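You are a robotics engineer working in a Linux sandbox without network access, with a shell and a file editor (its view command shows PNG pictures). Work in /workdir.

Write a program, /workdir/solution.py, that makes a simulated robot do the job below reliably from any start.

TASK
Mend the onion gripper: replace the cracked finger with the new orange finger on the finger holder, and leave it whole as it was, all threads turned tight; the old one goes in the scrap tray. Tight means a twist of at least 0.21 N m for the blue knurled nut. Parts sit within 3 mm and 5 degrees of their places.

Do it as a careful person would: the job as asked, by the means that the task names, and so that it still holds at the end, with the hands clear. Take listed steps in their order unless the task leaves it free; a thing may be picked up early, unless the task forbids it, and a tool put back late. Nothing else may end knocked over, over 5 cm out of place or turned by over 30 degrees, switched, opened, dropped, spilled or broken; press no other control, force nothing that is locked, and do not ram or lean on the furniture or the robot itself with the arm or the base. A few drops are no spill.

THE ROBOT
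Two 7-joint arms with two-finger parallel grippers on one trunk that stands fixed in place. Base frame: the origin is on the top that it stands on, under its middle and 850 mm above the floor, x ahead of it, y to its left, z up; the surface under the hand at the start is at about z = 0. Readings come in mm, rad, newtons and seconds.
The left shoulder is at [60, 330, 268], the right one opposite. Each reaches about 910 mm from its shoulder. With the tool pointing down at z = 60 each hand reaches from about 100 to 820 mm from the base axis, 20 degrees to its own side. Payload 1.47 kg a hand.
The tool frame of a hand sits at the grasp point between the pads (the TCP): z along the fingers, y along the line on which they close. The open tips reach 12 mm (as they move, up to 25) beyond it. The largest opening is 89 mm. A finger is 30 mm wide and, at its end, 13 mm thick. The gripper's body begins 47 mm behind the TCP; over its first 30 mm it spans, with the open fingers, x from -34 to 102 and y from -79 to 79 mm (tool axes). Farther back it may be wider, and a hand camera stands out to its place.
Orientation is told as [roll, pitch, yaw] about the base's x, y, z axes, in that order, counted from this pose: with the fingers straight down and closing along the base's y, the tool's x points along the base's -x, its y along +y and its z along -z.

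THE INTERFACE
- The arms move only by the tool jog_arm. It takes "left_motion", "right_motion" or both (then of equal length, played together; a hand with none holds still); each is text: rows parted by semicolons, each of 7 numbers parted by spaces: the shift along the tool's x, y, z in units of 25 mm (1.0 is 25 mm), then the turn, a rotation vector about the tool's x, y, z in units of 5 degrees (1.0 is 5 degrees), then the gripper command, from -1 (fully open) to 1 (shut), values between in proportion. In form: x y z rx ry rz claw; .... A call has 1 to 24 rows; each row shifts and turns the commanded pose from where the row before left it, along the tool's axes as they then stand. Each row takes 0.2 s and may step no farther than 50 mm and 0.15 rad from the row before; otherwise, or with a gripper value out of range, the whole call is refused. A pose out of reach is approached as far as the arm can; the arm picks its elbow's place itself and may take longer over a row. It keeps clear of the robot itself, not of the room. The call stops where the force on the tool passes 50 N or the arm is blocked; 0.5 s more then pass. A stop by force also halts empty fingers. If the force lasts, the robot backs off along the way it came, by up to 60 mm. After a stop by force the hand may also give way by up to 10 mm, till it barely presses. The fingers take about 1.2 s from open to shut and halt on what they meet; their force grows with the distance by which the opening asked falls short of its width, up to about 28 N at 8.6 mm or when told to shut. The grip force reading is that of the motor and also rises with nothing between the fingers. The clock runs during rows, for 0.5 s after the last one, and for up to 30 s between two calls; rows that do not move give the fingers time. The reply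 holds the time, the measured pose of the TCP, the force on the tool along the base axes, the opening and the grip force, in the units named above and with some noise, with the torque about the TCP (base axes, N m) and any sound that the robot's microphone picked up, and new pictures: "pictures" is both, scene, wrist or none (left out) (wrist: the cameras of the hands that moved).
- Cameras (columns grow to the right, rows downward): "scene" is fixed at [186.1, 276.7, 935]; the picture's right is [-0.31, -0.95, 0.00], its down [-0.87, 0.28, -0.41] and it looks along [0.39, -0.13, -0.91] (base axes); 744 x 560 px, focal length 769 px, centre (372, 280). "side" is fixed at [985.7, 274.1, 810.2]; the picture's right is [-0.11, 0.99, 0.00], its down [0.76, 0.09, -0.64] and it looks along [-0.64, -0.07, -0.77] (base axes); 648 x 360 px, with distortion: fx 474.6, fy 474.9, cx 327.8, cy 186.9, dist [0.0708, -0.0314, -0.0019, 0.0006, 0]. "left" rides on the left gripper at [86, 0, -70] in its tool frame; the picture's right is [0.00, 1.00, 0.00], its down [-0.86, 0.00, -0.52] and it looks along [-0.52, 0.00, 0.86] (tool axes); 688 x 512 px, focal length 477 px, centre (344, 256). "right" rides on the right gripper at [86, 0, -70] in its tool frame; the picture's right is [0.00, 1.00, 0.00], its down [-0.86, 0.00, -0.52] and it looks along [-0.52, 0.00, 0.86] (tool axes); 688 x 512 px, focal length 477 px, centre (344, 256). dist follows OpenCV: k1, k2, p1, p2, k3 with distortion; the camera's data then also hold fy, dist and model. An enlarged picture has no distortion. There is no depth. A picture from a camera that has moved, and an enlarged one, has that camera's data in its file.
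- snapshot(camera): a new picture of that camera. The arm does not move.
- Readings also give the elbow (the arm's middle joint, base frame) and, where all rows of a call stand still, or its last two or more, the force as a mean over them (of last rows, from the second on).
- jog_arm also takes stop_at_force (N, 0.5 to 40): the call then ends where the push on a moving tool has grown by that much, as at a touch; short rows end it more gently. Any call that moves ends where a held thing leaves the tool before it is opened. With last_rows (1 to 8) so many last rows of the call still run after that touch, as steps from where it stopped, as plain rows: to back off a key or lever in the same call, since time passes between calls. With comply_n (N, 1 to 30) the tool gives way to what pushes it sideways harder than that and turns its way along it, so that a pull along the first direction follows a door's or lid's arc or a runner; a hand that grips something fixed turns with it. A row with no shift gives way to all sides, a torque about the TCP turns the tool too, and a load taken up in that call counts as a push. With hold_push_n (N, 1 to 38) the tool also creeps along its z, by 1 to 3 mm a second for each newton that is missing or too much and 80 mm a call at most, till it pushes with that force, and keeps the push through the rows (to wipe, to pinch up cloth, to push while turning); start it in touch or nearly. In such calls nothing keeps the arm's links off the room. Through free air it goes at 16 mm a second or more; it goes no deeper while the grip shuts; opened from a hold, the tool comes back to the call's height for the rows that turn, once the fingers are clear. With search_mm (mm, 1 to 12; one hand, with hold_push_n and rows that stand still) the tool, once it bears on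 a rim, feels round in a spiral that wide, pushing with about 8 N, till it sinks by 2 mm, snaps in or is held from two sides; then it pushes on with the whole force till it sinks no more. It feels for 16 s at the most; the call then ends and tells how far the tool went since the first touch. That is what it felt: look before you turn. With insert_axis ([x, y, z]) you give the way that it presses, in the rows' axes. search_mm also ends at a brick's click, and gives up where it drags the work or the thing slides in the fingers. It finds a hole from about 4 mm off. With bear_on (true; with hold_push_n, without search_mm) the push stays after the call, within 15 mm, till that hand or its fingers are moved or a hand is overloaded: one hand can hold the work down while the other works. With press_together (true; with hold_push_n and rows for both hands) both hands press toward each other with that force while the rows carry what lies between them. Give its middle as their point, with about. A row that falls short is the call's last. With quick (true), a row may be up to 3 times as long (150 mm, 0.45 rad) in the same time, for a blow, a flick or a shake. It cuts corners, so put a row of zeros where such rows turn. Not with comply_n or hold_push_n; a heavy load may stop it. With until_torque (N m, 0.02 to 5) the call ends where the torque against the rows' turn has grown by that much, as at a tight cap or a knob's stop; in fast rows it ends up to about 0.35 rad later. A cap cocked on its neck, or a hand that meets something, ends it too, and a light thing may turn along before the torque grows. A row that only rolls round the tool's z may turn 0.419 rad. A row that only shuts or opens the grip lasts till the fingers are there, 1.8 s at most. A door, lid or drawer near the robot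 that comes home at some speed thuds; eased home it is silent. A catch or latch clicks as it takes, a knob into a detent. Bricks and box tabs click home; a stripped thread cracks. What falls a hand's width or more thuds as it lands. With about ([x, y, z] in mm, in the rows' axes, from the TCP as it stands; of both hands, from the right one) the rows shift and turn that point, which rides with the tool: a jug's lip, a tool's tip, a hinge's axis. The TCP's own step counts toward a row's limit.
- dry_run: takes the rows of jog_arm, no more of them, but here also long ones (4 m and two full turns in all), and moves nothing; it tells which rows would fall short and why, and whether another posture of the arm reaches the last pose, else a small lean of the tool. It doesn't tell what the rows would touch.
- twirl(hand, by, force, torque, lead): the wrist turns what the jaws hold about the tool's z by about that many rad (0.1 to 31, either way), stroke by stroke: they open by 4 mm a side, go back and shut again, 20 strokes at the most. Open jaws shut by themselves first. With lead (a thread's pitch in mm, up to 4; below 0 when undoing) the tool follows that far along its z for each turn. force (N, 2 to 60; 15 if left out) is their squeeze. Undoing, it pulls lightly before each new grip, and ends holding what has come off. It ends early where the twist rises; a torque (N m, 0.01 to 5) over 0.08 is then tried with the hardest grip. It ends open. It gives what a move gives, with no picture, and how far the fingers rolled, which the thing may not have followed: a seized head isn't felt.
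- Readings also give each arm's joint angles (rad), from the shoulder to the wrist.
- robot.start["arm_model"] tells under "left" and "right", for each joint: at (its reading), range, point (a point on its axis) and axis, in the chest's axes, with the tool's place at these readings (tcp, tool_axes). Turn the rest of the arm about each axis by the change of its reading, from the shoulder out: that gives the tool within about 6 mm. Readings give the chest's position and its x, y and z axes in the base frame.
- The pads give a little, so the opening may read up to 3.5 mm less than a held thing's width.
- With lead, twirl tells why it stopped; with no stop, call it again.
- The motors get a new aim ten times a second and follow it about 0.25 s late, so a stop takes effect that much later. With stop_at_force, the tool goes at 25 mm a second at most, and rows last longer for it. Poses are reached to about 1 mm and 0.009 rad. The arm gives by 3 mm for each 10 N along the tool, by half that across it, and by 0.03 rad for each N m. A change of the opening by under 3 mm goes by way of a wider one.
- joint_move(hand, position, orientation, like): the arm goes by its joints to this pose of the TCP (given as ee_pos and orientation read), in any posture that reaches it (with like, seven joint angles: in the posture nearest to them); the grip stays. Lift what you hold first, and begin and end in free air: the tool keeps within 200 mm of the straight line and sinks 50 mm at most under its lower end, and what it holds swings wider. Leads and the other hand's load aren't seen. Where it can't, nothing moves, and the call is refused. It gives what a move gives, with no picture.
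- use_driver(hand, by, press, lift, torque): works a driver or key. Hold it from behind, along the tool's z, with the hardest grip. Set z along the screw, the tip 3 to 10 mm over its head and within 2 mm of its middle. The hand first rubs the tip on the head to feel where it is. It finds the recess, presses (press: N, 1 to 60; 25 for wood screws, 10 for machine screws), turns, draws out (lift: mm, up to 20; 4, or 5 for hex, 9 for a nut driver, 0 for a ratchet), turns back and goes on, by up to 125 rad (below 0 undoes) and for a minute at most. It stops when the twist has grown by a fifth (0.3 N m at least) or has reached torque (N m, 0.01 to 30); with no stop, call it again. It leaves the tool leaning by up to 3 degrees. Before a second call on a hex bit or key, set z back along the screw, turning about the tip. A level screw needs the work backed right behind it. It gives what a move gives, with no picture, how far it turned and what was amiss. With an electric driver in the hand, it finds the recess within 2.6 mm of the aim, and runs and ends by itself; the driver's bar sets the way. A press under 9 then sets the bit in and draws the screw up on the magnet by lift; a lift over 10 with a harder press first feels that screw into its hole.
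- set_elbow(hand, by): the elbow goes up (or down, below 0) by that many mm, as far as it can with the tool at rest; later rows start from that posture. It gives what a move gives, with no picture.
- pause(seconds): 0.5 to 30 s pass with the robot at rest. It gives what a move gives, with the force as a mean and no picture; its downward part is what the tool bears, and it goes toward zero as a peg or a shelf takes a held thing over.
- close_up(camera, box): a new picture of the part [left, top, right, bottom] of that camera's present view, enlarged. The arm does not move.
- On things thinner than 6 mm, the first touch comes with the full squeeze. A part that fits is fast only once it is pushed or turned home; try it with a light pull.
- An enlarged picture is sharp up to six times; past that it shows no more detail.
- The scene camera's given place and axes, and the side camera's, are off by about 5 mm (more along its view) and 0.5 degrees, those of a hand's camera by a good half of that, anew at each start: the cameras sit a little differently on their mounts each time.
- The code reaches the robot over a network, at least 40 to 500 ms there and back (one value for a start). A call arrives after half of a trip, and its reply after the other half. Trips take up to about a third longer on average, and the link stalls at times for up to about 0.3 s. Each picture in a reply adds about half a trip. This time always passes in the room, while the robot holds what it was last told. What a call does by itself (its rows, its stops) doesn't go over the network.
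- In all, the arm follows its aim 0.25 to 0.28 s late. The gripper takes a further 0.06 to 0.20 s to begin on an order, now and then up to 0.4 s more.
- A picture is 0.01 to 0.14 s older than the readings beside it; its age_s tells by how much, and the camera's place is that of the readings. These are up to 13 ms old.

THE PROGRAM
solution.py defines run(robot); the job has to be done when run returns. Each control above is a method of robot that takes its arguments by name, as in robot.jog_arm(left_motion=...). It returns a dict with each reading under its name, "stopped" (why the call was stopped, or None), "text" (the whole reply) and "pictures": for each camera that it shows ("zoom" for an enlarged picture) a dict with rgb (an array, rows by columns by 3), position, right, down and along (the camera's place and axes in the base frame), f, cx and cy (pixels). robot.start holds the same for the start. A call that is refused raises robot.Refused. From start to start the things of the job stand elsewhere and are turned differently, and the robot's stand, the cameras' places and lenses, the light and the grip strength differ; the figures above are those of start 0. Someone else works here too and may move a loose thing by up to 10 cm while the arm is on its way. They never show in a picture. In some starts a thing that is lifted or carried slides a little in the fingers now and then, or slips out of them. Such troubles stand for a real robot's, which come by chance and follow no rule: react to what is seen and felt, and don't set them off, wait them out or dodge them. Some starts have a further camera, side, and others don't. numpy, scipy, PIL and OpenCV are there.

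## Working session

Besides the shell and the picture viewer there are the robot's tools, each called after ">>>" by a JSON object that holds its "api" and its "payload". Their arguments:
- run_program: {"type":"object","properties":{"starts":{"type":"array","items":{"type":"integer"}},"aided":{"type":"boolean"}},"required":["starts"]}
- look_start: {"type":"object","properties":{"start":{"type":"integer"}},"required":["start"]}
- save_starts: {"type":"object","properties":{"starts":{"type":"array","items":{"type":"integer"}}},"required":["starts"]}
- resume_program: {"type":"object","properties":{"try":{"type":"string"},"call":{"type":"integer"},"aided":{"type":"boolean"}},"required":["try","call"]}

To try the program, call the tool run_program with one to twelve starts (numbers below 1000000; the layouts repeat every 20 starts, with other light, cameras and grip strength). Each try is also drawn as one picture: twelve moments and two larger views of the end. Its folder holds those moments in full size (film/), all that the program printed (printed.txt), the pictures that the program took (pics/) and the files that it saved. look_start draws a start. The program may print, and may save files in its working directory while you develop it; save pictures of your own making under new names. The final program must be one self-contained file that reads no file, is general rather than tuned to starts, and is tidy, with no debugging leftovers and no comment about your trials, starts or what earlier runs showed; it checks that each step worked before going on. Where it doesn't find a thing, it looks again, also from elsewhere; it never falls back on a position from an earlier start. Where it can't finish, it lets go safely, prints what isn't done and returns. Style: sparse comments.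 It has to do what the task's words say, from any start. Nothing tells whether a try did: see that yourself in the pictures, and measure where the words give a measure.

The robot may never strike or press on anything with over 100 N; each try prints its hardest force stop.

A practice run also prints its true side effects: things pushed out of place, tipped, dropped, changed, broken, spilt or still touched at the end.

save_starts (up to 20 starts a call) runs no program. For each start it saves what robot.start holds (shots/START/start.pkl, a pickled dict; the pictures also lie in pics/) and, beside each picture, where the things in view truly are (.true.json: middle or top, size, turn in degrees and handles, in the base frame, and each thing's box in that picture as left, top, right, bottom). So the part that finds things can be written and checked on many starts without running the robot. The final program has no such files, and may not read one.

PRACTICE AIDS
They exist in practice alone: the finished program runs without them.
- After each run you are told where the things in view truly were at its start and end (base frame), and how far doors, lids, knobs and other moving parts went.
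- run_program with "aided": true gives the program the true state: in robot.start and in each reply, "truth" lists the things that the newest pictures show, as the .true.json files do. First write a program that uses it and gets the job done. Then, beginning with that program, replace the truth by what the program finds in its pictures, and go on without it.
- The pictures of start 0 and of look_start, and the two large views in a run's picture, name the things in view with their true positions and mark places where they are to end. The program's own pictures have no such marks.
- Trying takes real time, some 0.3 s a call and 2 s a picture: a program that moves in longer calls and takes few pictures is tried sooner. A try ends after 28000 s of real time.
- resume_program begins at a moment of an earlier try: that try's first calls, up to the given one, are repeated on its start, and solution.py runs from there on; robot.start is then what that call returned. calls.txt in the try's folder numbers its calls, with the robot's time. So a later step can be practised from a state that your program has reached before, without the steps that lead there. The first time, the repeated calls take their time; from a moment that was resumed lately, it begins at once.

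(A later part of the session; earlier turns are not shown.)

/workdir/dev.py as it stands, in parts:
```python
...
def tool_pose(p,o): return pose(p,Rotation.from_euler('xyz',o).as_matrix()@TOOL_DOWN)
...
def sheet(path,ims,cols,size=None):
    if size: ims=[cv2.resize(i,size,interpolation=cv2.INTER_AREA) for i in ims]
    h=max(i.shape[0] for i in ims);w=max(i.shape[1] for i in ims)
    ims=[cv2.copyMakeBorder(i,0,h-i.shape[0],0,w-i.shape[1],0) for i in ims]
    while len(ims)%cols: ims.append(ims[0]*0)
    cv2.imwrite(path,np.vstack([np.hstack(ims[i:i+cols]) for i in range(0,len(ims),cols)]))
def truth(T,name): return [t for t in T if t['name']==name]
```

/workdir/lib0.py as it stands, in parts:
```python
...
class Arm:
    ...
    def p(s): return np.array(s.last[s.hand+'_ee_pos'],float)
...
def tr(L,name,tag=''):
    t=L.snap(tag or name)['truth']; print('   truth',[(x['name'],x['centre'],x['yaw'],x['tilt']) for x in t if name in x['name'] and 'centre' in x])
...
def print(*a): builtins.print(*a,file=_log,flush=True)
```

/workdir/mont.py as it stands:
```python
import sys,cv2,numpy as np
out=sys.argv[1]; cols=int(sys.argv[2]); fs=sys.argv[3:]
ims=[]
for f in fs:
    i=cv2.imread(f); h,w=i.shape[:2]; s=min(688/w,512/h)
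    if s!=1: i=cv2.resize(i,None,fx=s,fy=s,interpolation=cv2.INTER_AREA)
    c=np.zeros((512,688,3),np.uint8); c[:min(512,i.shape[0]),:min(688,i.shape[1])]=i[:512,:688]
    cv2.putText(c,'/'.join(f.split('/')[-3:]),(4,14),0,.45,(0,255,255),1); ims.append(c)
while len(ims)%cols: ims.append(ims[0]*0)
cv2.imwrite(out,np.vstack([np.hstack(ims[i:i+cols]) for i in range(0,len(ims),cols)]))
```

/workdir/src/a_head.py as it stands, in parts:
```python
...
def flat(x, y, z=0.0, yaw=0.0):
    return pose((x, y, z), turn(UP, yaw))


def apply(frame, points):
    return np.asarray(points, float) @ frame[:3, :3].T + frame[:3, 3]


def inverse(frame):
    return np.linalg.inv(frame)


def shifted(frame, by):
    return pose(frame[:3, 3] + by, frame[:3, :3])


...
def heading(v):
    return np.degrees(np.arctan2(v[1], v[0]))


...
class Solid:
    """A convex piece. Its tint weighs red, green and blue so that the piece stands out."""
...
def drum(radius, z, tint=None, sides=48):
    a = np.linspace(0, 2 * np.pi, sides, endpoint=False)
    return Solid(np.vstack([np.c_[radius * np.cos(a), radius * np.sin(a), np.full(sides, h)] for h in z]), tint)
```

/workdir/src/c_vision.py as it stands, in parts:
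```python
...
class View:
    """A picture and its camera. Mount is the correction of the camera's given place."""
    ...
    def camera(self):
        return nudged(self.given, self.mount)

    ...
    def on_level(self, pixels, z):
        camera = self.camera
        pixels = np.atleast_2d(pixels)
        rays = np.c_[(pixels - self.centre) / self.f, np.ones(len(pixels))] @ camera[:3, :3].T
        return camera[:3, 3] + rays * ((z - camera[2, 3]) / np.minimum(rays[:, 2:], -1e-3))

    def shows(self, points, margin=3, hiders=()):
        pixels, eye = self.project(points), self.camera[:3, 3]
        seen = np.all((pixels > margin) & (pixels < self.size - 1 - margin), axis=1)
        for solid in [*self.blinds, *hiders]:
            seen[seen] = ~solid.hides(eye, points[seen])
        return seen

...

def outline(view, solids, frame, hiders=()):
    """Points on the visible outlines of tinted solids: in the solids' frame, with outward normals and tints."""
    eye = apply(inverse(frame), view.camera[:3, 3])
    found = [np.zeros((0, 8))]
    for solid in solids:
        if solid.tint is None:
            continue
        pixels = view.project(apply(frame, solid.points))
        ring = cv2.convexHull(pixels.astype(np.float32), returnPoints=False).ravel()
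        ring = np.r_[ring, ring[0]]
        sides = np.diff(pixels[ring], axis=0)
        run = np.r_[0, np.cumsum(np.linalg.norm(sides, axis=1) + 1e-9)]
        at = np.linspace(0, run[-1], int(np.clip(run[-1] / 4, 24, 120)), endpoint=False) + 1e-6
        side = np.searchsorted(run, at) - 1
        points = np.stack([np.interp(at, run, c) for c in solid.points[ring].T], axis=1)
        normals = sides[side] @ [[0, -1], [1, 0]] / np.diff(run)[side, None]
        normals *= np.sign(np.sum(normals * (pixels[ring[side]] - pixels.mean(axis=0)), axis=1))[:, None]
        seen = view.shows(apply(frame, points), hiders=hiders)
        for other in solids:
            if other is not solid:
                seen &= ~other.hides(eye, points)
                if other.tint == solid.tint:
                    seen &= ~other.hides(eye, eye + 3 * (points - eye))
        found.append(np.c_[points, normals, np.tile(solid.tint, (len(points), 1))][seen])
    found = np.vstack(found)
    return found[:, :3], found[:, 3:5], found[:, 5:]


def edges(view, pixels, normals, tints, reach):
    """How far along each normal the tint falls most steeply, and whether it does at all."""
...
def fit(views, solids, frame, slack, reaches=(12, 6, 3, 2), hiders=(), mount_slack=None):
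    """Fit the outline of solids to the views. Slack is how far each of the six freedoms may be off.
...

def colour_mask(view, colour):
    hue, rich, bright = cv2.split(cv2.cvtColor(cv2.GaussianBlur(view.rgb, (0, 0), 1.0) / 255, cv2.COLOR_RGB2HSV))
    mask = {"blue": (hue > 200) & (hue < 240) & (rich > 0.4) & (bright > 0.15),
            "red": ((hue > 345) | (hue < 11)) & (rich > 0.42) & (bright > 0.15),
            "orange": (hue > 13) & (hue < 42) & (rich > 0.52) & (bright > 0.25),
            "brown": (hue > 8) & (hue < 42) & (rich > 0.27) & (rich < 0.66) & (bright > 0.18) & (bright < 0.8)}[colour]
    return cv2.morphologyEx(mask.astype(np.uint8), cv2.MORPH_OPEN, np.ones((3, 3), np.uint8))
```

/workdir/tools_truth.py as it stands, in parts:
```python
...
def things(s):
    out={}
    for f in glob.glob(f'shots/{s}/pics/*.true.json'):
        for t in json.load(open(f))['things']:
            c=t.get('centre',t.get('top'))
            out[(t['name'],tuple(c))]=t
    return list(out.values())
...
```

```bash
cd /workdir && cut -c1-200 runs/009_start3/log.txt; echo; cut -c1-420 runs/010_start3/log.txt
```

```text
--- offset 0 0 0
  exact 3 [0.2 0.2 0.4] [-0.2  0.5  0.4]
in 171.9 [548.0, 409.8, 215.9] [ -0.1   0.  -86. ] F [-0.7, -0.8, 0.7] T [0.02, -0.02, 0.01] w 27.9 28.0 j7 1.494 ["stopped in row 4 (left hand): the force on the tool changed by as much as was asked;
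   truth []
--- offset 1 0 0
  exact 1 [-0.1  0.2  0. ] [ 0.5 -0.8 -0.2]
in 178.8 [548.2, 410.2, 215.8] [ -0.1  -0.1 -86. ] F [0.4, 0.2, 0.6] T [-0.03, 0.04, 0.01] w 27.9 28.0 j7 1.492 ["stopped in row 5 (left hand): the force on the tool changed by as much as was asked; t
   truth []
--- offset 2 0 0
  exact 3 [-0.3 -0.9  0.1] [-0.2  0.8  0.5]
in 189.0 [550.0, 409.5, 215.9] [ -0.1  -0.1 -86. ] F [-0.3, -0.2, 0.1] T [-0.03, 0.02, 0.01] w 27.9 28.2 j7 1.496 ["stopped in row 4 (left hand): the force on the tool changed by as much as was asked;
   truth []
--- offset -1 0 0
  exact 3 [ 0.   0.4 -0.4] [1.4 0.5 0.4]
in 198.2 [546.4, 410.4, 215.8] [  0.5   0.2 -86. ] F [1.3, 0.8, 0.2] T [0.01, -0.01, -0.03] w 27.9 28.4 j7 1.494 ["stopped in row 5 (left hand): the force on the tool changed by as much as was asked; 
   truth []
--- offset -2 0 0
  exact 3 [ 0.1 -0.6 -1.2] [-0.6  0.3  0.3]
in 208.5 [544.7, 409.1, 215.1] [ -0.2  -0.1 -86. ] F [0.1, -0.5, -0.8] T [-0.04, 0.01, 0.01] w 27.9 27.5 j7 1.491 ["stopped in row 4 (left hand): the force on the tool changed by as much as was asked;
   truth []
--- offset 3 0 0
  exact 2 [ 0.1 -0.2 -0.1] [ 0.4 -1.1 -1.5]
in 216.7 [551.5, 409.4, 216.0] [ -0.2  -0.1 -86. ] F [-0.3, -0.2, -0.1] T [0.03, 0.02, -0.02] w 27.9 27.9 j7 1.496 ["stopped in row 5 (left hand): the force on the tool changed by as much as was asked
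   truth []
--- offset 0 2 0
  exact 3 [-0.1 -0.6 -0.9] [ 1.1 -0.4  0.4]
in 226.9 [547.5, 411.4, 215.7] [  0.4   0.2 -86. ] F [-0.7, 0.6, 1.0] T [-0.01, 0.04, 0.03] w 27.9 27.6 j7 1.492 ["stopped in row 4 (left hand): the force on the tool changed by as much as was asked; 
   truth []
--- offset 0 4 0
  exact 2 [-0.3 -0.2 -0.2] [ 0.4 -0.2  0.6]
in 234.9 [546.7, 413.4, 215.9] [ -0.1   0.4 -86. ] F [-0.6, -0.7, 0.9] T [-0.02, 0.02, 0.0] w 27.9 27.2 j7 1.492 ["stopped in row 4 (left hand): the force on the tool changed by as much as was asked; 
   truth []
--- offset 0 0 4
  exact 0 [-0.3 -0.2  0.5] [0. 0. 0.]
in 240.7 [546.6, 410.7, 215.9] [ -0.3  -0.4 -82.2] F [0.3, 1.0, 0.2] T [-0.04, 0.0, -0.01] w 27.9 27.8 j7 1.55 ["stopped in row 4 (left hand): the force on the tool changed by as much as was asked; th
   truth []
--- offset 0 0 8
  exact 3 [-0.1 -0.3 -0.8] [-0.8  0.8 -0.4]
in 250.8 [548.3, 410.1, 215.8] [  0.1   0.1 -78.1] F [-0.4, -0.7, -0.2] T [0.0, 0.0, 0.01] w 27.9 27.3 j7 1.632 ["stopped in row 4 (left hand): the force on the tool changed by as much as was asked; t
   truth []

--- offset 0 0
  exact 3 [ 0.9 -0.6 -0.1] [-0.2  0.3 -0.8]
in 143.1 [549.6, 375.9, 189.5] [  0.   0. -90.] F [-0.1, -0.1, -1.4] T [-0.03, 0.03, -0.01] w 35.9 26.7 j7 1.499 ["stopped in row 2 (left hand): the force on the tool changed by as much as was asked; the commanded pose now lies on the row's line, as far along as the tool got"]
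search 148.4 [549.5, 376.8, 160.7] [ -0.3  -0.2 -90. ] F [-0.2, 0.1, 0.2] T [0.02, -0.03, 0.0] w 35.9 27.3 j7 1.501 ['the left tool went since the first touch: [-0.5, 0.3, -28.7]', 'stopped in row 3 (left hand): it sank and bears again, or is held from two sides; the commanded pose is now the measured one']
   truth [('onion gripper', [551.0, 360.0, 77.0], -172.0, 0), ('round cover', [549.0, 377.0, 133.0], -172.0, 0)]
--- offset 1 0
  exact 3 [ 0.1  0.  -0.3] [ 0.1 -0.4 -0.4]
in 159.4 [549.9, 376.5, 189.4] [ -0.2   0.  -90. ] F [-1.1, 0.5, -0.2] T [0.01, 0.04, -0.02] w 35.9 26.9 j7 1.497 ["stopped in row 3 (left hand): the force on the tool changed by as much as was asked; the commanded pose now lies on the row's line, as far along as the tool got"]
search 163.2 [548.8, 376.2, 177.7] [ -0.2   0.  -90. ] F [-0.6, -0.5, 0.4] T [0.03, -0.04, 0.02] w 35.9 26.9 j7 1.501 ['the left tool went since the first touch: [-1.3, -0.3, -11.6]', 'stopped in row 3 (left hand): it sank and bears again, or is held from two sides; the commanded pose is now the measured one']
   truth [('onion gripper', [551.0, 360.0, 77.0], -172.0, 0), ('round cover', [549.0, 377.0, 150.0], -172.0, 0)]
--- offset 0 -1.5
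  exact 0 [ 0.2  0.3 -0.3] [0. 0. 0.]
in 169.2 [549.4, 375.1, 189.7] [  0.2  -0.1 -90. ] F [0.1, -0.4, 0.7] T [-0.01, 0.01, -0.01] w 35.9 27.0 j7 1.496 ["stopped in row 3 (left hand): the force on the tool changed by as much as was asked; the commanded pose now lies on the row's line, as far along as the tool got"]
search 174.9 [548.6, 378.0, 177.8] [  0.4  -0.3 -89.9] F [0.4, 0.1, 0.3] T [-0.01, 0.02, 0.01] w 35.9 27.2 j7 1.489 ['the left tool went since the first touch: [-1.3, 3.1, -12.0]', 'stopped in row 3 (left hand): it sank and bears again, or is held from two sides; the commanded pose is now the measured one']
   truth [('onion gripper', [551.0, 360.0, 77.0], -172.0, 0), ('round cover', [549.0, 378.0, 150.0], -171.0, 1)]
--- offset 2 0
  exact 3 [-0.4 -0.2  0.2] [0.5 0.  0.7]
in 185.4 [551.8, 376.0, 189.9] [ -0.1  -0.2 -90. ] F [0.3, 0.1, 0.8] T [0.01, 0.04, 0.0] w 35.9 27.1 j7 1.496 ["stopped in row 3 (left hand): the force on the tool changed by as much as was asked; the commanded pose now lies on the row's line, as far along as the tool got"]
search 192.6 [548.7, 377.6, 177.3] [  0.3  -0.3 -89.9] F [0.1, 0.1, -0.5] T [-0.04, -0.02, 0.03] w 35.9 26.8 j7 1.491 ['the left tool went since the first touch: [-3.4, 1.6, -12.6]', 'stopped in row 3 (left hand): it sank and bears again, or is held from two sides; the commanded pose is now the measured one']
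   truth [('onion gripper', [551.0, 360.0, 77.0], -172.0, 0), ('round cover', [549.0, 378.0, 149.0], -171.0, 0)]
--- offset -3 0
  exact 3 [ 1.  -0.1 -0.2] [ 1.  -0.8 -0.6]
in 203.1 [547.6, 376.4, 189.3] [  0.5   0.1 -89.9] F [0.2, 0.1, 0.6] T [-0.02, -0.03, 0.0] w 35.9 27.4 j7 1.496 ["stopped in row 3 (left hand): the force on the tool changed by as much as was asked; the commanded pose now lies on the row's line, as far along as the tool got"]
search 210.2 [548.9, 376.4, 160.3] [ -0.1   0.2 -89.9] F [-0.6, 0.5, 0.7] T [-0.01, -0.02, 0.02] w 35.9 27.2 j7 1.506 ['the left tool went since the first touch: [1.2, 0.1, -17.2]', 'stopped in row 3 (left hand): it sank and bears again, or is held from two sides; the commanded pose is now the measured one']
   truth [('onion gripper', [551.0, 360.0, 77.0], -172.0, 0), ('round cover', [549.0, 377.0, 133.0], -171.0, 0)]
--- offset 0 0
  exact 3 [ 0.5 -1.  -0.2] [ 0.  -1.3 -0.1]
in 221.2 [549.3, 376.1, 188.9] [ -0.2   0.3 -89.9] F [-0.1, 0.9, -1.2] T [-0.01, 0.03, 0.0] w 35.9 27.1 j7 1.501 ["stopped in row 3 (left hand): the force on the tool changed by as much as was asked; the commanded pose now lies on the row's line, as far along as the tool got"]
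search 229.0 [548.9, 377.5, 160.4] [  0.   -0.5 -89.9] F [-0.6, 0.1, -0.5] T [0.01, -0.05, 0.0] w 35.9 26.6 j7 1.491 ['the left tool went since the first touch: [-0.5, 1.1, -17.3]', 'stopped in row 3 (left hand): it sank and bears again, or is held from two sides; the commanded pose is now the measured one']
   truth [('onion gripper', [551.0, 360.0, 77.0], -172.0, 0), ('round cover', [549.0, 378.0, 133.0], -171.0, 0)]
  exact 5 [0.5 0.4 1. ] [-0.7  0.4  0.7]
nut 246.7 [619.5, 241.9, 31.4] [  0.   -0.5 -89.9] F [0.2, 0.3, 0.3] T [0.02, 0.0, -0.02] w 29.1 27.6 j7 1.84 
wound 252.1 [548.9, 379.4, 199.7] [ -0.3   0.  -19.8] F [0.1, -0.1, 0.1] T [-0.04, -0.03, 0.01] w 29.1 27.5 j7 2.697 
   truth [('blue knurled nut', [551.0, 378.0, 176.0], 114.0, 1)]
--- offset 2 0
  exact 1 [ 0.2 -0.2 -0.3] [ 0.4 -0.6  0.3]
in 257.7 [552.6, 377.6, 184.8] [ -0.4  -0.3 -19.5] F [-0.8, 0.0, 0.1] T [0.03, 0.02, -0.01] w 29.1 27.7 j7 2.704 ["stopped in row 9 (left hand): the force on the tool changed by as much as was asked; the commanded pose now lies on the row's line, as far along as the tool got"]
   truth [('blue knurled nut', [555.0, 377.0, 161.0], 114.0, 0)]
--- offset 0 -1
  exact 3 [-0.2  0.6  0.5] [1.2 0.7 1. ]
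in 267.8 [549.8, 377.3, 184.7] [ -0.4  -0.3 -19.5] F [0.0, -0.2, -0.4] T [-0.04, 0.03, 0.0] w 29.1 28.1 j7 2.702 ["stopped in row 9 (left hand): the force on the tool changed by as much as was asked; the commanded pose now lies on the row's line, as far along as the tool got"]
   truth [('blue knurled nut', [552.0, 376.0, 161.0], 115.0, 0)]
--- offset 0 0
  exact 2 [0.3 0.2 0.4] [ 0.8  0.4 -0.2]
in 275.7 [549.0, 378.2, 184.8] [ -0.4  -0.3 -19.5] F [0.2, -0.2, 0.9] T [0.0, 0.01, 0.0] w 29.1 28.3 j7 2.7 ["stopped in row 9 (left hand): the force on the tool changed by as much as was asked; the commanded pose now lies on the row's line, as far along as the tool got"]
   truth [('blue knurled nut', [552.0, 377.0, 161.0], 115.0, 0)]
push 277.8 [550.5, 378.8, 184.7] [ -0.4  -0.5 -19.5] F [-0.2, 0.0, 4.2] T [-0.01, 0.0, 0.02] w 29.1 27.8 j7 2.698 
   truth [('blue knurled nut', [553.0, 378.0, 161.0], 114.0, 0)]
turn 280.1 [551.0, 378.6, 184.8] [  0.3  -0.6 -94.1] F [-0.2, -0.8, 5.0] T [-0.02, 0.02, 0.0] w 29.1 27.6 j7 1.401 
   truth [('blue knurled nut', [551.0, 376.0, 161.0], 40.0, 0)]
turn 282.5 [550.3, 378.6, 181.8] [   0.6    0.2 -168.6] F [3.0, 1.3, -1.1] T [0.04, -0.09, 0.03] w 29.1 27.7 j7 0.108 
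   truth [('blue knurled nut', [548.0, 378.0, 159.0], -35.0, 1)]
turn 284.8 [549.9, 375.6, 179.7] [  0.4   0.5 116.6] F [-2.1, -4.7, 5.5] T [-0.1, 0.09, 0.02] w 28.9 28.1 j7 -1.183 
   truth [('blue knurled nut', [549.0, 378.0, 156.0], -109.0, 0)]
turn 287.2 [547.3, 376.3, 179.5] [ 0.   0.8 42.5] F [-6.7, -3.2, 4.1] T [-0.12, 0.2, 0.02] w 28.9 28.5 j7 -2.468 
   truth [('blue knurled nut', [549.0, 378.0, 156.0], 177.0, 0)]
pull 289.6 [547.3, 376.4, 179.5] [-0.1  0.9 42.3] F [-3.6, -1.8, 2.9] T [0.08, 0.14, -0.03] w 28.9 28.5 j7 -2.477 ["stopped in row 5 (left hand): the force on the tool changed by as much as was asked; the commanded pose now lies on the row's line, as far along as the tool got"]
   truth [('blue knurled nut', [549.0, 378.0, 156.0], 177.0, 0)]
```

```bash
cd /workdir && ls runs/009_start3/pics runs/010_start3/pics | grep left.png | tr '\n' ' '; python3 mont.py tmp/a.png 3 $(ls runs/009_start3/pics/*_left.png | sed -n '2,3p;7,10p'); python3 - <<'EOF'
import pickle
for d in ('009','010'):
  for s in pickle.load(open(f'runs/{d}_start3/shots.pkl','rb')):
    print(s[3],[(x['name'],x.get('centre'),x['yaw'],x.get('tilt')) for x in s[2] if x['name'] in ('cracked finger','round cover','blue knurled nut')])
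EOF
```

```text
113_left.png 121_left.png 127_left.png 137_left.png 146_left.png 156_left.png 164_left.png 174_left.png 182_left.png 187_left.png 197_left.png 088_left.png 099_left.png 110_left.png 118_left.png 129_left.png 141_left.png 152_left.png 155_left.png 170_left.png 175_left.png 183_left.png 190_left.png 192_left.png 194_left.png 196_left.png 198_left.png 201_left.png 203_left.png [548.0, 409.8, 215.9] []
[548.2, 410.2, 215.8] []
[550.0, 409.5, 215.9] []
[546.4, 410.4, 215.8] []
[544.7, 409.1, 215.1] []
[551.5, 409.4, 216.0] []
[547.5, 411.4, 215.7] []
[546.7, 413.4, 215.9] []
[546.6, 410.7, 215.9] []
[548.3, 410.1, 215.8] []
[549.5, 376.8, 160.7] [('round cover', [549.0, 377.0, 133.0], -172.0, 0), ('blue knurled nut', [618.0, 239.0, 8.0], 43.0, 0), ('cracked finger', [545.0, 411.0, 76.0], -172.0, 0)]
[548.8, 376.2, 177.7] [('round cover', [549.0, 377.0, 150.0], -172.0, 0), ('blue knurled nut', [618.0, 239.0, 8.0], 43.0, 0), ('cracked finger', [545.0, 411.0, 76.0], -172.0, 0)]
[548.6, 378.0, 177.8] [('round cover', [549.0, 378.0, 150.0], -171.0, 1), ('blue knurled nut', [618.0, 239.0, 8.0], 43.0, 0), ('cracked finger', [545.0, 411.0, 76.0], -172.0, 0)]
[548.7, 377.6, 177.3] [('round cover', [549.0, 378.0, 149.0], -171.0, 0), ('blue knurled nut', [618.0, 239.0, 8.0], 43.0, 0), ('cracked finger', [545.0, 411.0, 76.0], -172.0, 0)]
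[548.9, 376.4, 160.3] [('round cover', [549.0, 377.0, 133.0], -171.0, 0), ('blue knurled nut', [618.0, 239.0, 8.0], 43.0, 0), ('cracked finger', [545.0, 411.0, 76.0], -172.0, 0)]
[548.9, 377.5, 160.4] [('round cover', [549.0, 378.0, 133.0], -171.0, 0), ('blue knurled nut', [618.0, 239.0, 8.0], 43.0, 0), ('cracked finger', [545.0, 411.0, 76.0], -172.0, 0)]
[547.7, 380.5, 220.9] [('round cover', [549.0, 378.0, 133.0], -171.0, 0), ('blue knurled nut', [618.0, 239.0, 8.0], 43.0, 0), ('cracked finger', [545.0, 411.0, 76.0], -172.0, 0)]
[548.9, 379.4, 199.7] [('round cover', [549.0, 378.0, 133.0], -171.0, 0), ('blue knurled nut', [551.0, 378.0, 176.0], 114.0, 1), ('cracked finger', [545.0, 411.0, 76.0], -172.0, 0)]
[552.6, 377.6, 184.8] [('round cover', [549.0, 378.0, 133.0], -171.0, 0), ('blue knurled nut', [555.0, 377.0, 161.0], 114.0, 0), ('cracked finger', [545.0, 411.0, 76.0], -172.0, 0)]
[549.8, 377.3, 184.7] [('round cover', [549.0, 378.0, 133.0], -171.0, 0), ('blue knurled nut', [552.0, 376.0, 161.0], 115.0, 0), ('cracked finger', [545.0, 411.0, 76.0], -172.0, 0)]
[549.0, 378.2, 184.8] [('round cover', [549.0, 378.0, 133.0], -171.0, 0), ('blue knurled nut', [552.0, 377.0, 161.0], 115.0, 0), ('cracked finger', [545.0, 411.0, 76.0], -172.0, 0)]
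[550.5, 378.8, 184.7] [('round cover', [549.0, 378.0, 133.0], -171.0, 0), ('blue knurled nut', [553.0, 378.0, 161.0], 114.0, 0), ('cracked finger', [545.0, 411.0, 76.0], -172.0, 0)]
[551.0, 378.6, 184.8] [('round cover', [549.0, 378.0, 133.0], -171.0, 0), ('blue knurled nut', [551.0, 376.0, 161.0], 40.0, 0), ('cracked finger', [545.0, 411.0, 76.0], -172.0, 0)]
[550.3, 378.6, 181.8] [('round cover', [549.0, 378.0, 133.0], -171.0, 0), ('blue knurled nut', [548.0, 378.0, 159.0], -35.0, 1), ('cracked finger', [545.0, 411.0, 76.0], -172.0, 0)]
[549.9, 375.6, 179.7] [('round cover', [549.0, 378.0, 133.0], -171.0, 0), ('blue knurled nut', [549.0, 378.0, 156.0], -109.0, 0), ('cracked finger', [545.0, 411.0, 76.0], -172.0, 0)]
[547.3, 376.3, 179.5] [('round cover', [549.0, 378.0, 133.0], -171.0, 0), ('blue knurled nut', [549.0, 378.0, 156.0], 177.0, 0), ('cracked finger', [545.0, 411.0, 76.0], -172.0, 0)]
[547.3, 376.4, 179.5] [('round cover', [549.0, 378.0, 133.0], -171.0, 0), ('blue knurled nut', [549.0, 378.0, 156.0], 177.0, 0), ('cracked finger', [545.0, 411.0, 76.0], -172.0, 0)]
```

View /workdir/tmp/a.png

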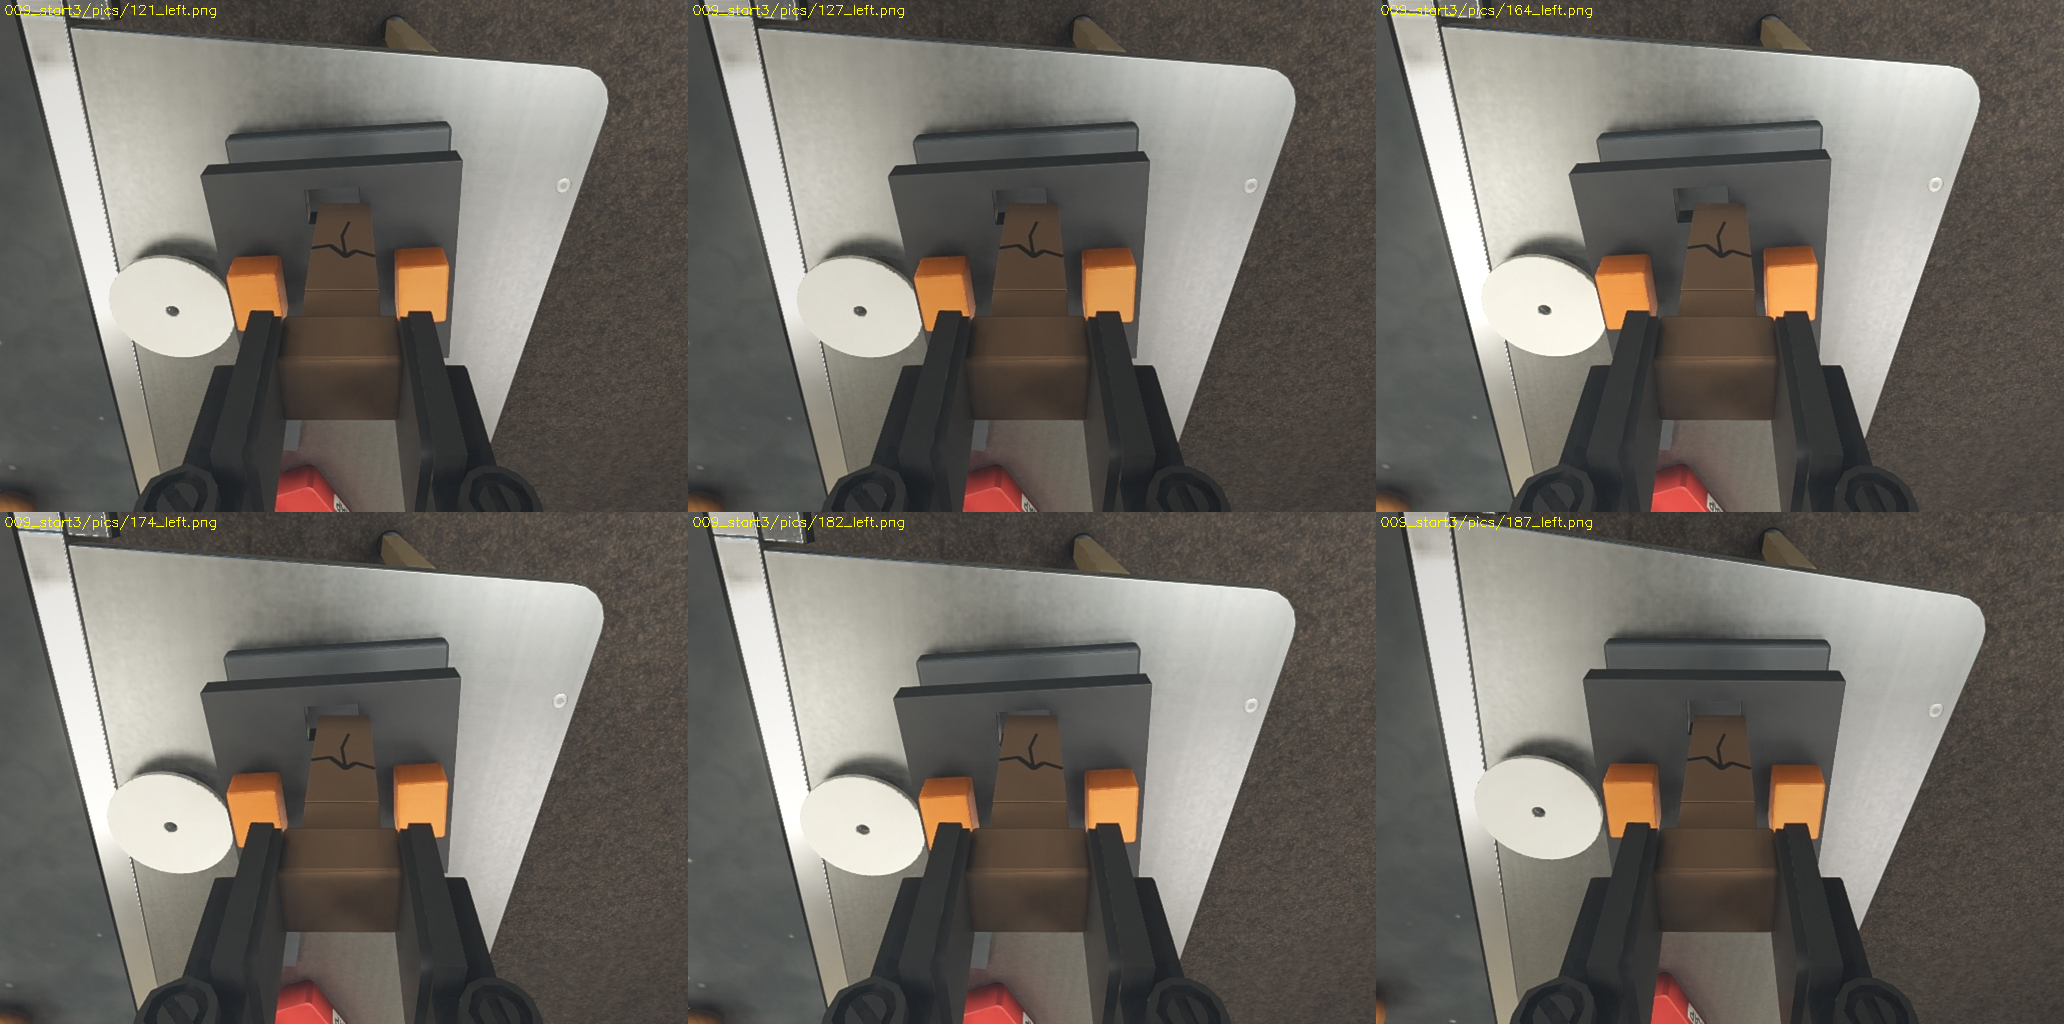

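```bash
cd /workdir && cat > src/b_models.py <<'EOF'


# ---------------------------------------------------------------- the things

BLUE, ORANGE, RED, BROWN = (-0.4, 0.0, 0.4), (0.3, 0.0, -0.3), (0.3, -0.3, 0.0), (0.9, -0.1, -0.9)
LIGHT, DARK = (0.2, 0.3, 0.2), (-0.2, -0.3, -0.2)

PALM_TOP, HEAD_TOP, COVER_TOP, STUD_TOP = 108.0, 124.0, 141.0, 153.0
HOLDER_TOP, TRAY_FLOOR, BLADE = 94.0, 4.0, 80.0
PITCH, TIGHT, TWIST = 1.25, 0.21, 0.32


def finger(tint):
    blade = [[x, side * y, z] for x in (-10, 10) for side in (-1, 1) for y, z in ((7, 0), (7, -10), (1.5, -BLADE))]
    return [box((-14, 14), (-10, 10), (0, 16), tint, 1.5), Solid(blade, tint)]


# Origins: nut and cover under their middles, a finger under its head, the others on the table.
NUT = [drum(14.4, (4.6, 15.4), BLUE), drum(8, (0, 4), sides=16)]
COVER = [drum(43, (0, 4), LIGHT, 96), drum(18, (4, 17), sides=24)]
STAND = [box((-50, 50), (-50, 50), (98, PALM_TOP), DARK), box((-85, 35), (-65, 65), (0, 10), DARK),
         box((-82, -50), (-12, 12), (10, 110)), drum(4, (PALM_TOP, STUD_TOP), sides=12)]
HOLDER = [box((-30, 30), (-30, 30), (0, 6), DARK), box((-18, 18), (14, 22), (6, 84)),
          box((-18, 18), (-14, 22), (84, HOLDER_TOP))]
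TRAY = [box((-75, 75), (-36, 36), (0, 26), RED, 3)]
SLOTS = [flat(0, 0, 0, a) @ flat(34, 0, PALM_TOP, 90) for a in (0, 90, 180, 270)]


def moved(solids, frame, tinted=True):
    return [Solid(apply(frame, s.points), s.tint if tinted else None) for s in solids]


def tip_reach(width):
    """How far the fingertips stand out beyond the TCP."""
    return np.interp(width, (0, 18, 27, 36, 49, 67, 89), (24.6, 25.3, 25.0, 24.4, 23.0, 19.5, 12.0))


def jaws(width):
    tip, inner = tip_reach(width), width / 2
    return [part for s in (-1, 1) for part in (
        box((-16, 16), (s * (inner - 0.5), s * (inner + 13)), (tip - 62, tip + 1)),
        box((-18, 18), (s * (inner + 8), s * (inner + 34)), (-60, tip - 36)))]
EOF
python3 - <<'EOF'
s=open('/workdir/src/c_vision.py').read()
i=s.index('def colour_mask')
s=s[:i]+'''def scan(view, solids, frames, count=5):
    """Slide each frame all over its level; return the poses whose outlines best meet edges."""
    middle = np.vstack([s.points for s in solids if s.tint]).mean(axis=0)
    across = np.ptp(np.vstack([s.points for s in solids if s.tint]), axis=0).max()
    height = view.camera[2, 3] - apply(frames[0], middle)[2]
    blur = np.clip(across * view.f / max(height, 50) / 35, 1.5, 7)
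    slopes = {}
    for tint in {s.tint for s in solids if s.tint}:
        level = cv2.GaussianBlur(view.rgb @ np.float32(tint), (0, 0), blur)
        slope = np.stack(np.gradient(level)[::-1], axis=2) * blur
        slopes[tint] = np.pad(slope / (np.linalg.norm(slope, axis=2, keepdims=True) + 4), ((1, 1), (1, 1), (0, 0)))
    columns, rows = (np.arange(0, n, 1.5 * blur) for n in view.size)
    tiles = [np.stack(np.meshgrid(c, r), axis=2).reshape(-1, 2) for c in np.array_split(columns, 3) for r in np.array_split(rows, 2)]
    to_camera, best = inverse(view.camera), []
    for frame in frames:
        centre = apply(frame, middle)
        for tile in tiles:
            places = view.on_level(tile, centre[2])
            origin = view.on_level(tile.mean(axis=0), centre[2])[0]
            at = shifted(frame, origin - centre)
            points, normals, tints = outline(view, solids, at, whole=True)
            pick = np.linspace(0, len(points) - 1, 60).astype(int)
            local = np.float32(apply(to_camera, apply(at, points[pick])))[:, None] + np.float32((places - origin) @ to_camera[:3, :3].T)
            pixels = np.clip(view.f * local[..., :2] / local[..., 2:] + view.centre + 1.5, 0, view.size + 1).astype(int)
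            score = -sum(slopes[tuple(tints[k])][p[:, 1], p[:, 0]] @ normals[k] for k, p in zip(pick, pixels))
            for _ in range(2):
                k = np.argmax(score)
                best.append((score[k], shifted(frame, places[k] - centre)))
                score[np.linalg.norm(places - places[k], axis=1) < 25] = -np.inf
    return [found for _, found in sorted(best, key=lambda b: -b[0])[:count]]
'''
s=s.replace("def outline(view, solids, frame, hiders=()):","def outline(view, solids, frame, hiders=(), whole=False):")
s=s.replace("seen = view.shows(apply(frame, points), hiders=hiders)","seen = np.ones(len(points), bool) if whole else view.shows(apply(frame, points), hiders=hiders)")
open('/workdir/src/c_vision.py','w').write(s)
EOF
cat > t2.py <<'EOF'
from dev import *
import time,tools_truth
CL=moved(NUT,flat(0,0,141))+moved(COVER,flat(0,0,124))
def find(v,solids,frames,slack,count=5):
    t=time.time(); c=scan(v,solids,frames,count); t1=time.time()-t
    r=sorted([fit([v],solids,f,slack) for f in c],key=lambda r:-r[1])
    return r,t1,time.time()-t
def show(tag,r,tr):
    r,t1,t2=r
    good=[x for x in r if np.linalg.norm(x[0][:2,3]-tr[:2])<15]; bad=[x for x in r if np.linalg.norm(x[0][:2,3]-tr[:2])>=15]
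    print(tag,'good',[(round(x[1],2),(x[0][:2,3]-tr[:2]).round(0).tolist(),round(heading(x[0][:,0]))) for x in good[:1]],'bad',[(round(x[1],2),x[0][:2,3].round(0).tolist()) for x in bad[:2]],round(t1,1),round(t2,1))
for s in range(20):
    d=pickle.load(open(f'shots/{s}/start.pkl','rb'))
    v=View(d['pictures']['left'],None,tool_pose(d['left_ee_pos'],d['left_orientation']),89)
    n=[t for t in tools_truth.things(s) if 'nut' in t['name']][0]
    show(s,find(v,CL,[np.eye(4)],[9,9,8,0,0,0]),np.array(n['centre']))
for d in sorted(glob.glob('runs/007_*')):
    sh=pickle.load(open(d+'/shots.pkl','rb'))
    s=sh[5]; v=View(s[1],None,tool_pose(s[3],s[4]),89)
    h=[t for t in truth(s[2],'orange finger') if t['centre'][2]<70][0]
    show(d+' spare %d'%h['yaw'],find(v,finger(ORANGE)[:1],[flat(0,0,94,a) for a in range(0,180,15)],[9,9,8,0,0,9],8),np.array(h['centre']))
    h=truth(s[2],'scrap tray')
    if h: show(d+' tray %d'%h[0]['yaw'],find(v,TRAY,[flat(0,0,0,a) for a in range(0,180,10)],[9,9,8,0,0,9]),np.array(h[0]['centre']))
EOF
python3 t2.py
```

```text
0 good [(np.float64(1.0), [1.0, 1.0], 0)] bad [(np.float64(0.25), [380.0, 589.0]), (np.float64(0.23), [531.0, 171.0])] 0.2 0.4
1 good [(np.float64(0.99), [-1.0, 3.0], 0)] bad [(np.float64(0.28), [476.0, 632.0]), (np.float64(0.23), [459.0, 612.0])] 0.2 0.3
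2 good [(np.float64(0.99), [-1.0, -0.0], 0)] bad [(np.float64(0.32), [460.0, 673.0]), (np.float64(0.26), [448.0, 670.0])] 0.1 0.3
3 good [(np.float64(0.98), [-4.0, -0.0], 0)] bad [(np.float64(0.22), [512.0, 648.0]), (np.float64(0.21), [462.0, 586.0])] 0.2 0.3
4 good [(np.float64(0.99), [-4.0, -1.0], 0)] bad [(np.float64(0.27), [370.0, 609.0]), (np.float64(0.25), [465.0, 249.0])] 0.1 0.3
5 good [(np.float64(1.0), [-5.0, -1.0], 0)] bad [(np.float64(0.21), [449.0, 628.0]), (np.float64(0.21), [400.0, 420.0])] 0.1 0.3
6 good [(np.float64(0.92), [2.0, 4.0], 0)] bad [(np.float64(0.23), [393.0, 593.0]), (np.float64(0.17), [460.0, 654.0])] 0.1 0.3
7 good [(np.float64(0.98), [-6.0, -3.0], 0)] bad [(np.float64(0.38), [722.0, 670.0]), (np.float64(0.31), [667.0, 672.0])] 0.1 0.2
8 good [(np.float64(0.97), [0.0, 1.0], 0)] bad [(np.float64(0.25), [386.0, 392.0]), (np.float64(0.21), [516.0, 151.0])] 0.1 0.2
9 good [(np.float64(1.0), [3.0, 0.0], 0)] bad [(np.float64(0.31), [555.0, 160.0]), (np.float64(0.28), [473.0, 580.0])] 0.2 0.3
10 good [(np.float64(1.0), [2.0, -3.0], 0)] bad [(np.float64(0.39), [742.0, 676.0]), (np.float64(0.2), [396.0, 612.0])] 0.1 0.2
11 good [(np.float64(0.89), [3.0, -0.0], 0)] bad [(np.float64(0.36), [743.0, 677.0]), (np.float64(0.26), [398.0, 610.0])] 0.2 0.3
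12 good [(np.float64(1.0), [-5.0, 3.0], 0)] bad [(np.float64(0.26), [382.0, 583.0]), (np.float64(0.21), [383.0, 402.0])] 0.1 0.2
13 good [(np.float64(1.0), [-4.0, 0.0], 0)] bad [(np.float64(0.14), [483.0, 544.0]), (np.float64(0.11), [485.0, 209.0])] 0.1 0.2
14 good [(np.float64(0.92), [-1.0, 1.0], 0)] bad [(np.float64(0.31), [188.0, 832.0]), (np.float64(0.23), [125.0, 809.0])] 0.1 0.2
15 good [(np.float64(0.99), [-1.0, 1.0], 0)] bad [(np.float64(0.3), [386.0, 603.0]), (np.float64(0.25), [441.0, 291.0])] 0.1 0.2
16 good [(np.float64(0.99), [-0.0, -1.0], 0)] bad [(np.float64(0.39), [602.0, 724.0]), (np.float64(0.33), [504.0, 629.0])] 0.1 0.2
17 good [(np.float64(1.0), [3.0, 3.0], 0)] bad [(np.float64(0.24), [556.0, 80.0]), (np.float64(0.24), [534.0, 569.0])] 0.1 0.2
18 good [(np.float64(1.0), [2.0, -1.0], 0)] bad [(np.float64(0.22), [531.0, 416.0]), (np.float64(0.17), [515.0, 328.0])] 0.1 0.2
19 good [(np.float64(1.0), [-3.0, -0.0], 0)] bad [(np.float64(0.36), [433.0, 633.0]), (np.float64(0.32), [443.0, 659.0])] 0.1 0.2
runs/007_start22 spare 51 good [(np.float64(1.0), [-1.0, 3.0], 50)] bad [(np.float64(0.34), [298.0, 77.0]), (np.float64(0.27), [277.0, 58.0])] 4.3 4.4
runs/007_start22 tray 95 good [] bad [(np.float64(0.14), [205.0, 46.0]), (np.float64(0.12), [263.0, -21.0])] 0.8 0.9
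runs/007_start25 spare 69 good [(np.float64(1.0), [2.0, -2.0], 69)] bad [(0.0, [156.0, -60.0]), (0.0, [298.0, 62.0])] 4.2 4.4
runs/007_start25 tray 84 good [(np.float64(0.96), [2.0, -1.0], 85)] bad [(np.float64(0.76), [644.0, 168.0]), (np.float64(0.57), [640.0, 123.0])] 0.9 1.0
runs/007_start28 spare 92 good [] bad [(0.0, [292.0, 54.0]), (0.0, [330.0, 62.0])] 5.2 5.2
runs/007_start28 tray 64 good [(np.float64(0.95), [3.0, 0.0], 64)] bad [(np.float64(0.57), [594.0, 86.0])] 1.0 1.1
runs/007_start30 spare 100 good [(np.float64(1.0), [4.0, -5.0], 99)] bad [(np.float64(0.32), [311.0, 57.0]), (np.float64(0.31), [311.0, 55.0])] 4.8 4.9
runs/007_start30 tray 128 good [(np.float64(0.63), [2.0, -6.0], 127)] bad [(np.float64(0.54), [543.0, -6.0])] 0.8 0.9
runs/007_start33 spare 77 good [(np.float64(1.0), [-3.0, -3.0], 76)] bad [] 4.1 4.2
runs/007_start33 tray 82 good [(np.float64(0.93), [-2.0, -4.0], 82)] bad [(np.float64(0.54), [583.0, 4.0])] 0.8 0.9
runs/007_start34 spare 114 good [(np.float64(1.0), [-0.0, 1.0], 114)] bad [(np.float64(0.54), [52.0, -52.0]), (np.float64(0.37), [372.0, 341.0])] 4.2 4.4
runs/007_start34 tray 86 good [(np.float64(0.93), [-0.0, -1.0], 86)] bad [(np.float64(0.76), [384.0, 295.0]), (np.float64(0.52), [381.0, 247.0])] 0.9 1.0
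runs/007_start35 spare 88 good [(np.float64(1.0), [-3.0, 4.0], 88)] bad [(np.float64(0.38), [290.0, 62.0]), (np.float64(0.36), [290.0, 63.0])] 4.7 4.8
runs/007_start35 tray -6 good [(np.float64(0.93), [-5.0, 2.0], 174)] bad [(np.float64(0.55), [528.0, 110.0])] 1.0 1.1
runs/007_start37 spare 102 good [(np.float64(1.0), [-4.0, -3.0], 102)] bad [(0.0, [295.0, 2.0]), (0.0, [297.0, 2.0])] 5.2 5.2
runs/007_start37 tray 88 good [(np.float64(0.94), [-3.0, -3.0], 88)] bad [(np.float64(0.62), [625.0, 97.0]), (np.float64(0.57), [625.0, 87.0])] 0.9 1.0
runs/007_start39 spare 104 good [] bad [(np.float64(0.49), [573.0, 20.0]), (np.float64(0.47), [574.0, 25.0])] 5.4 5.6
runs/007_start39 tray 119 good [(np.float64(0.93), [-3.0, 1.0], 119)] bad [(np.float64(0.54), [549.0, 24.0])] 1.0 1.1
runs/007_start47 spare 130 good [(np.float64(1.0), [2.0, -3.0], 130)] bad [(0.0, [291.0, 62.0]), (0.0, [293.0, 59.0])] 4.8 4.9
runs/007_start47 tray 97 good [(np.float64(0.92), [2.0, -2.0], 97)] bad [(np.float64(0.52), [614.0, 52.0])] 0.9 1.0
```

```bash
cd /workdir && cat > t3.py <<'EOF'
from dev import *
ims=[]
for n in (22,28,39,30,34,35):
    sh=pickle.load(open(f'runs/007_start{n}/shots.pkl','rb'))
    for i in (0,5):
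        ims.append(sh[i][1]['rgb'][...,::-1].copy()); print(n,i,sh[i][3],np.degrees(sh[i][4]))
sheet('tmp/a.png',ims,4,(516,384))
EOF
python3 t3.py
```

```text
22 0 [478.9, 408.5, 338.5] [  0.     0.17 -83.37]
22 5 [478.0, 159.7, 340.5] [   0.      0.23 -112.24]
28 0 [561.8, 409.9, 339.5] [  0.23  -0.11 -84.28]
28 5 [564.7, 160.6, 339.8] [   0.      0.11 -108.52]
39 0 [419.3, 405.9, 339.5] [  0.11   0.29 -83.02]
39 5 [418.8, 155.1, 340.2] [  -0.11    0.11 -116.14]
30 0 [597.7, 399.6, 339.1] [ -0.17   0.   -85.6 ]
30 5 [596.9, 149.7, 340.0] [   0.11   -0.29 -108.52]
34 0 [226.1, 554.4, 340.8] [ -0.11   0.11 -40.11]
34 5 [225.4, 306.2, 340.6] [  0.11   0.11 -97.98]
35 0 [559.7, 398.5, 341.2] [ -0.11   0.17 -85.6 ]
35 5 [557.3, 147.4, 341.1] [   0.11    0.   -110.18]
```

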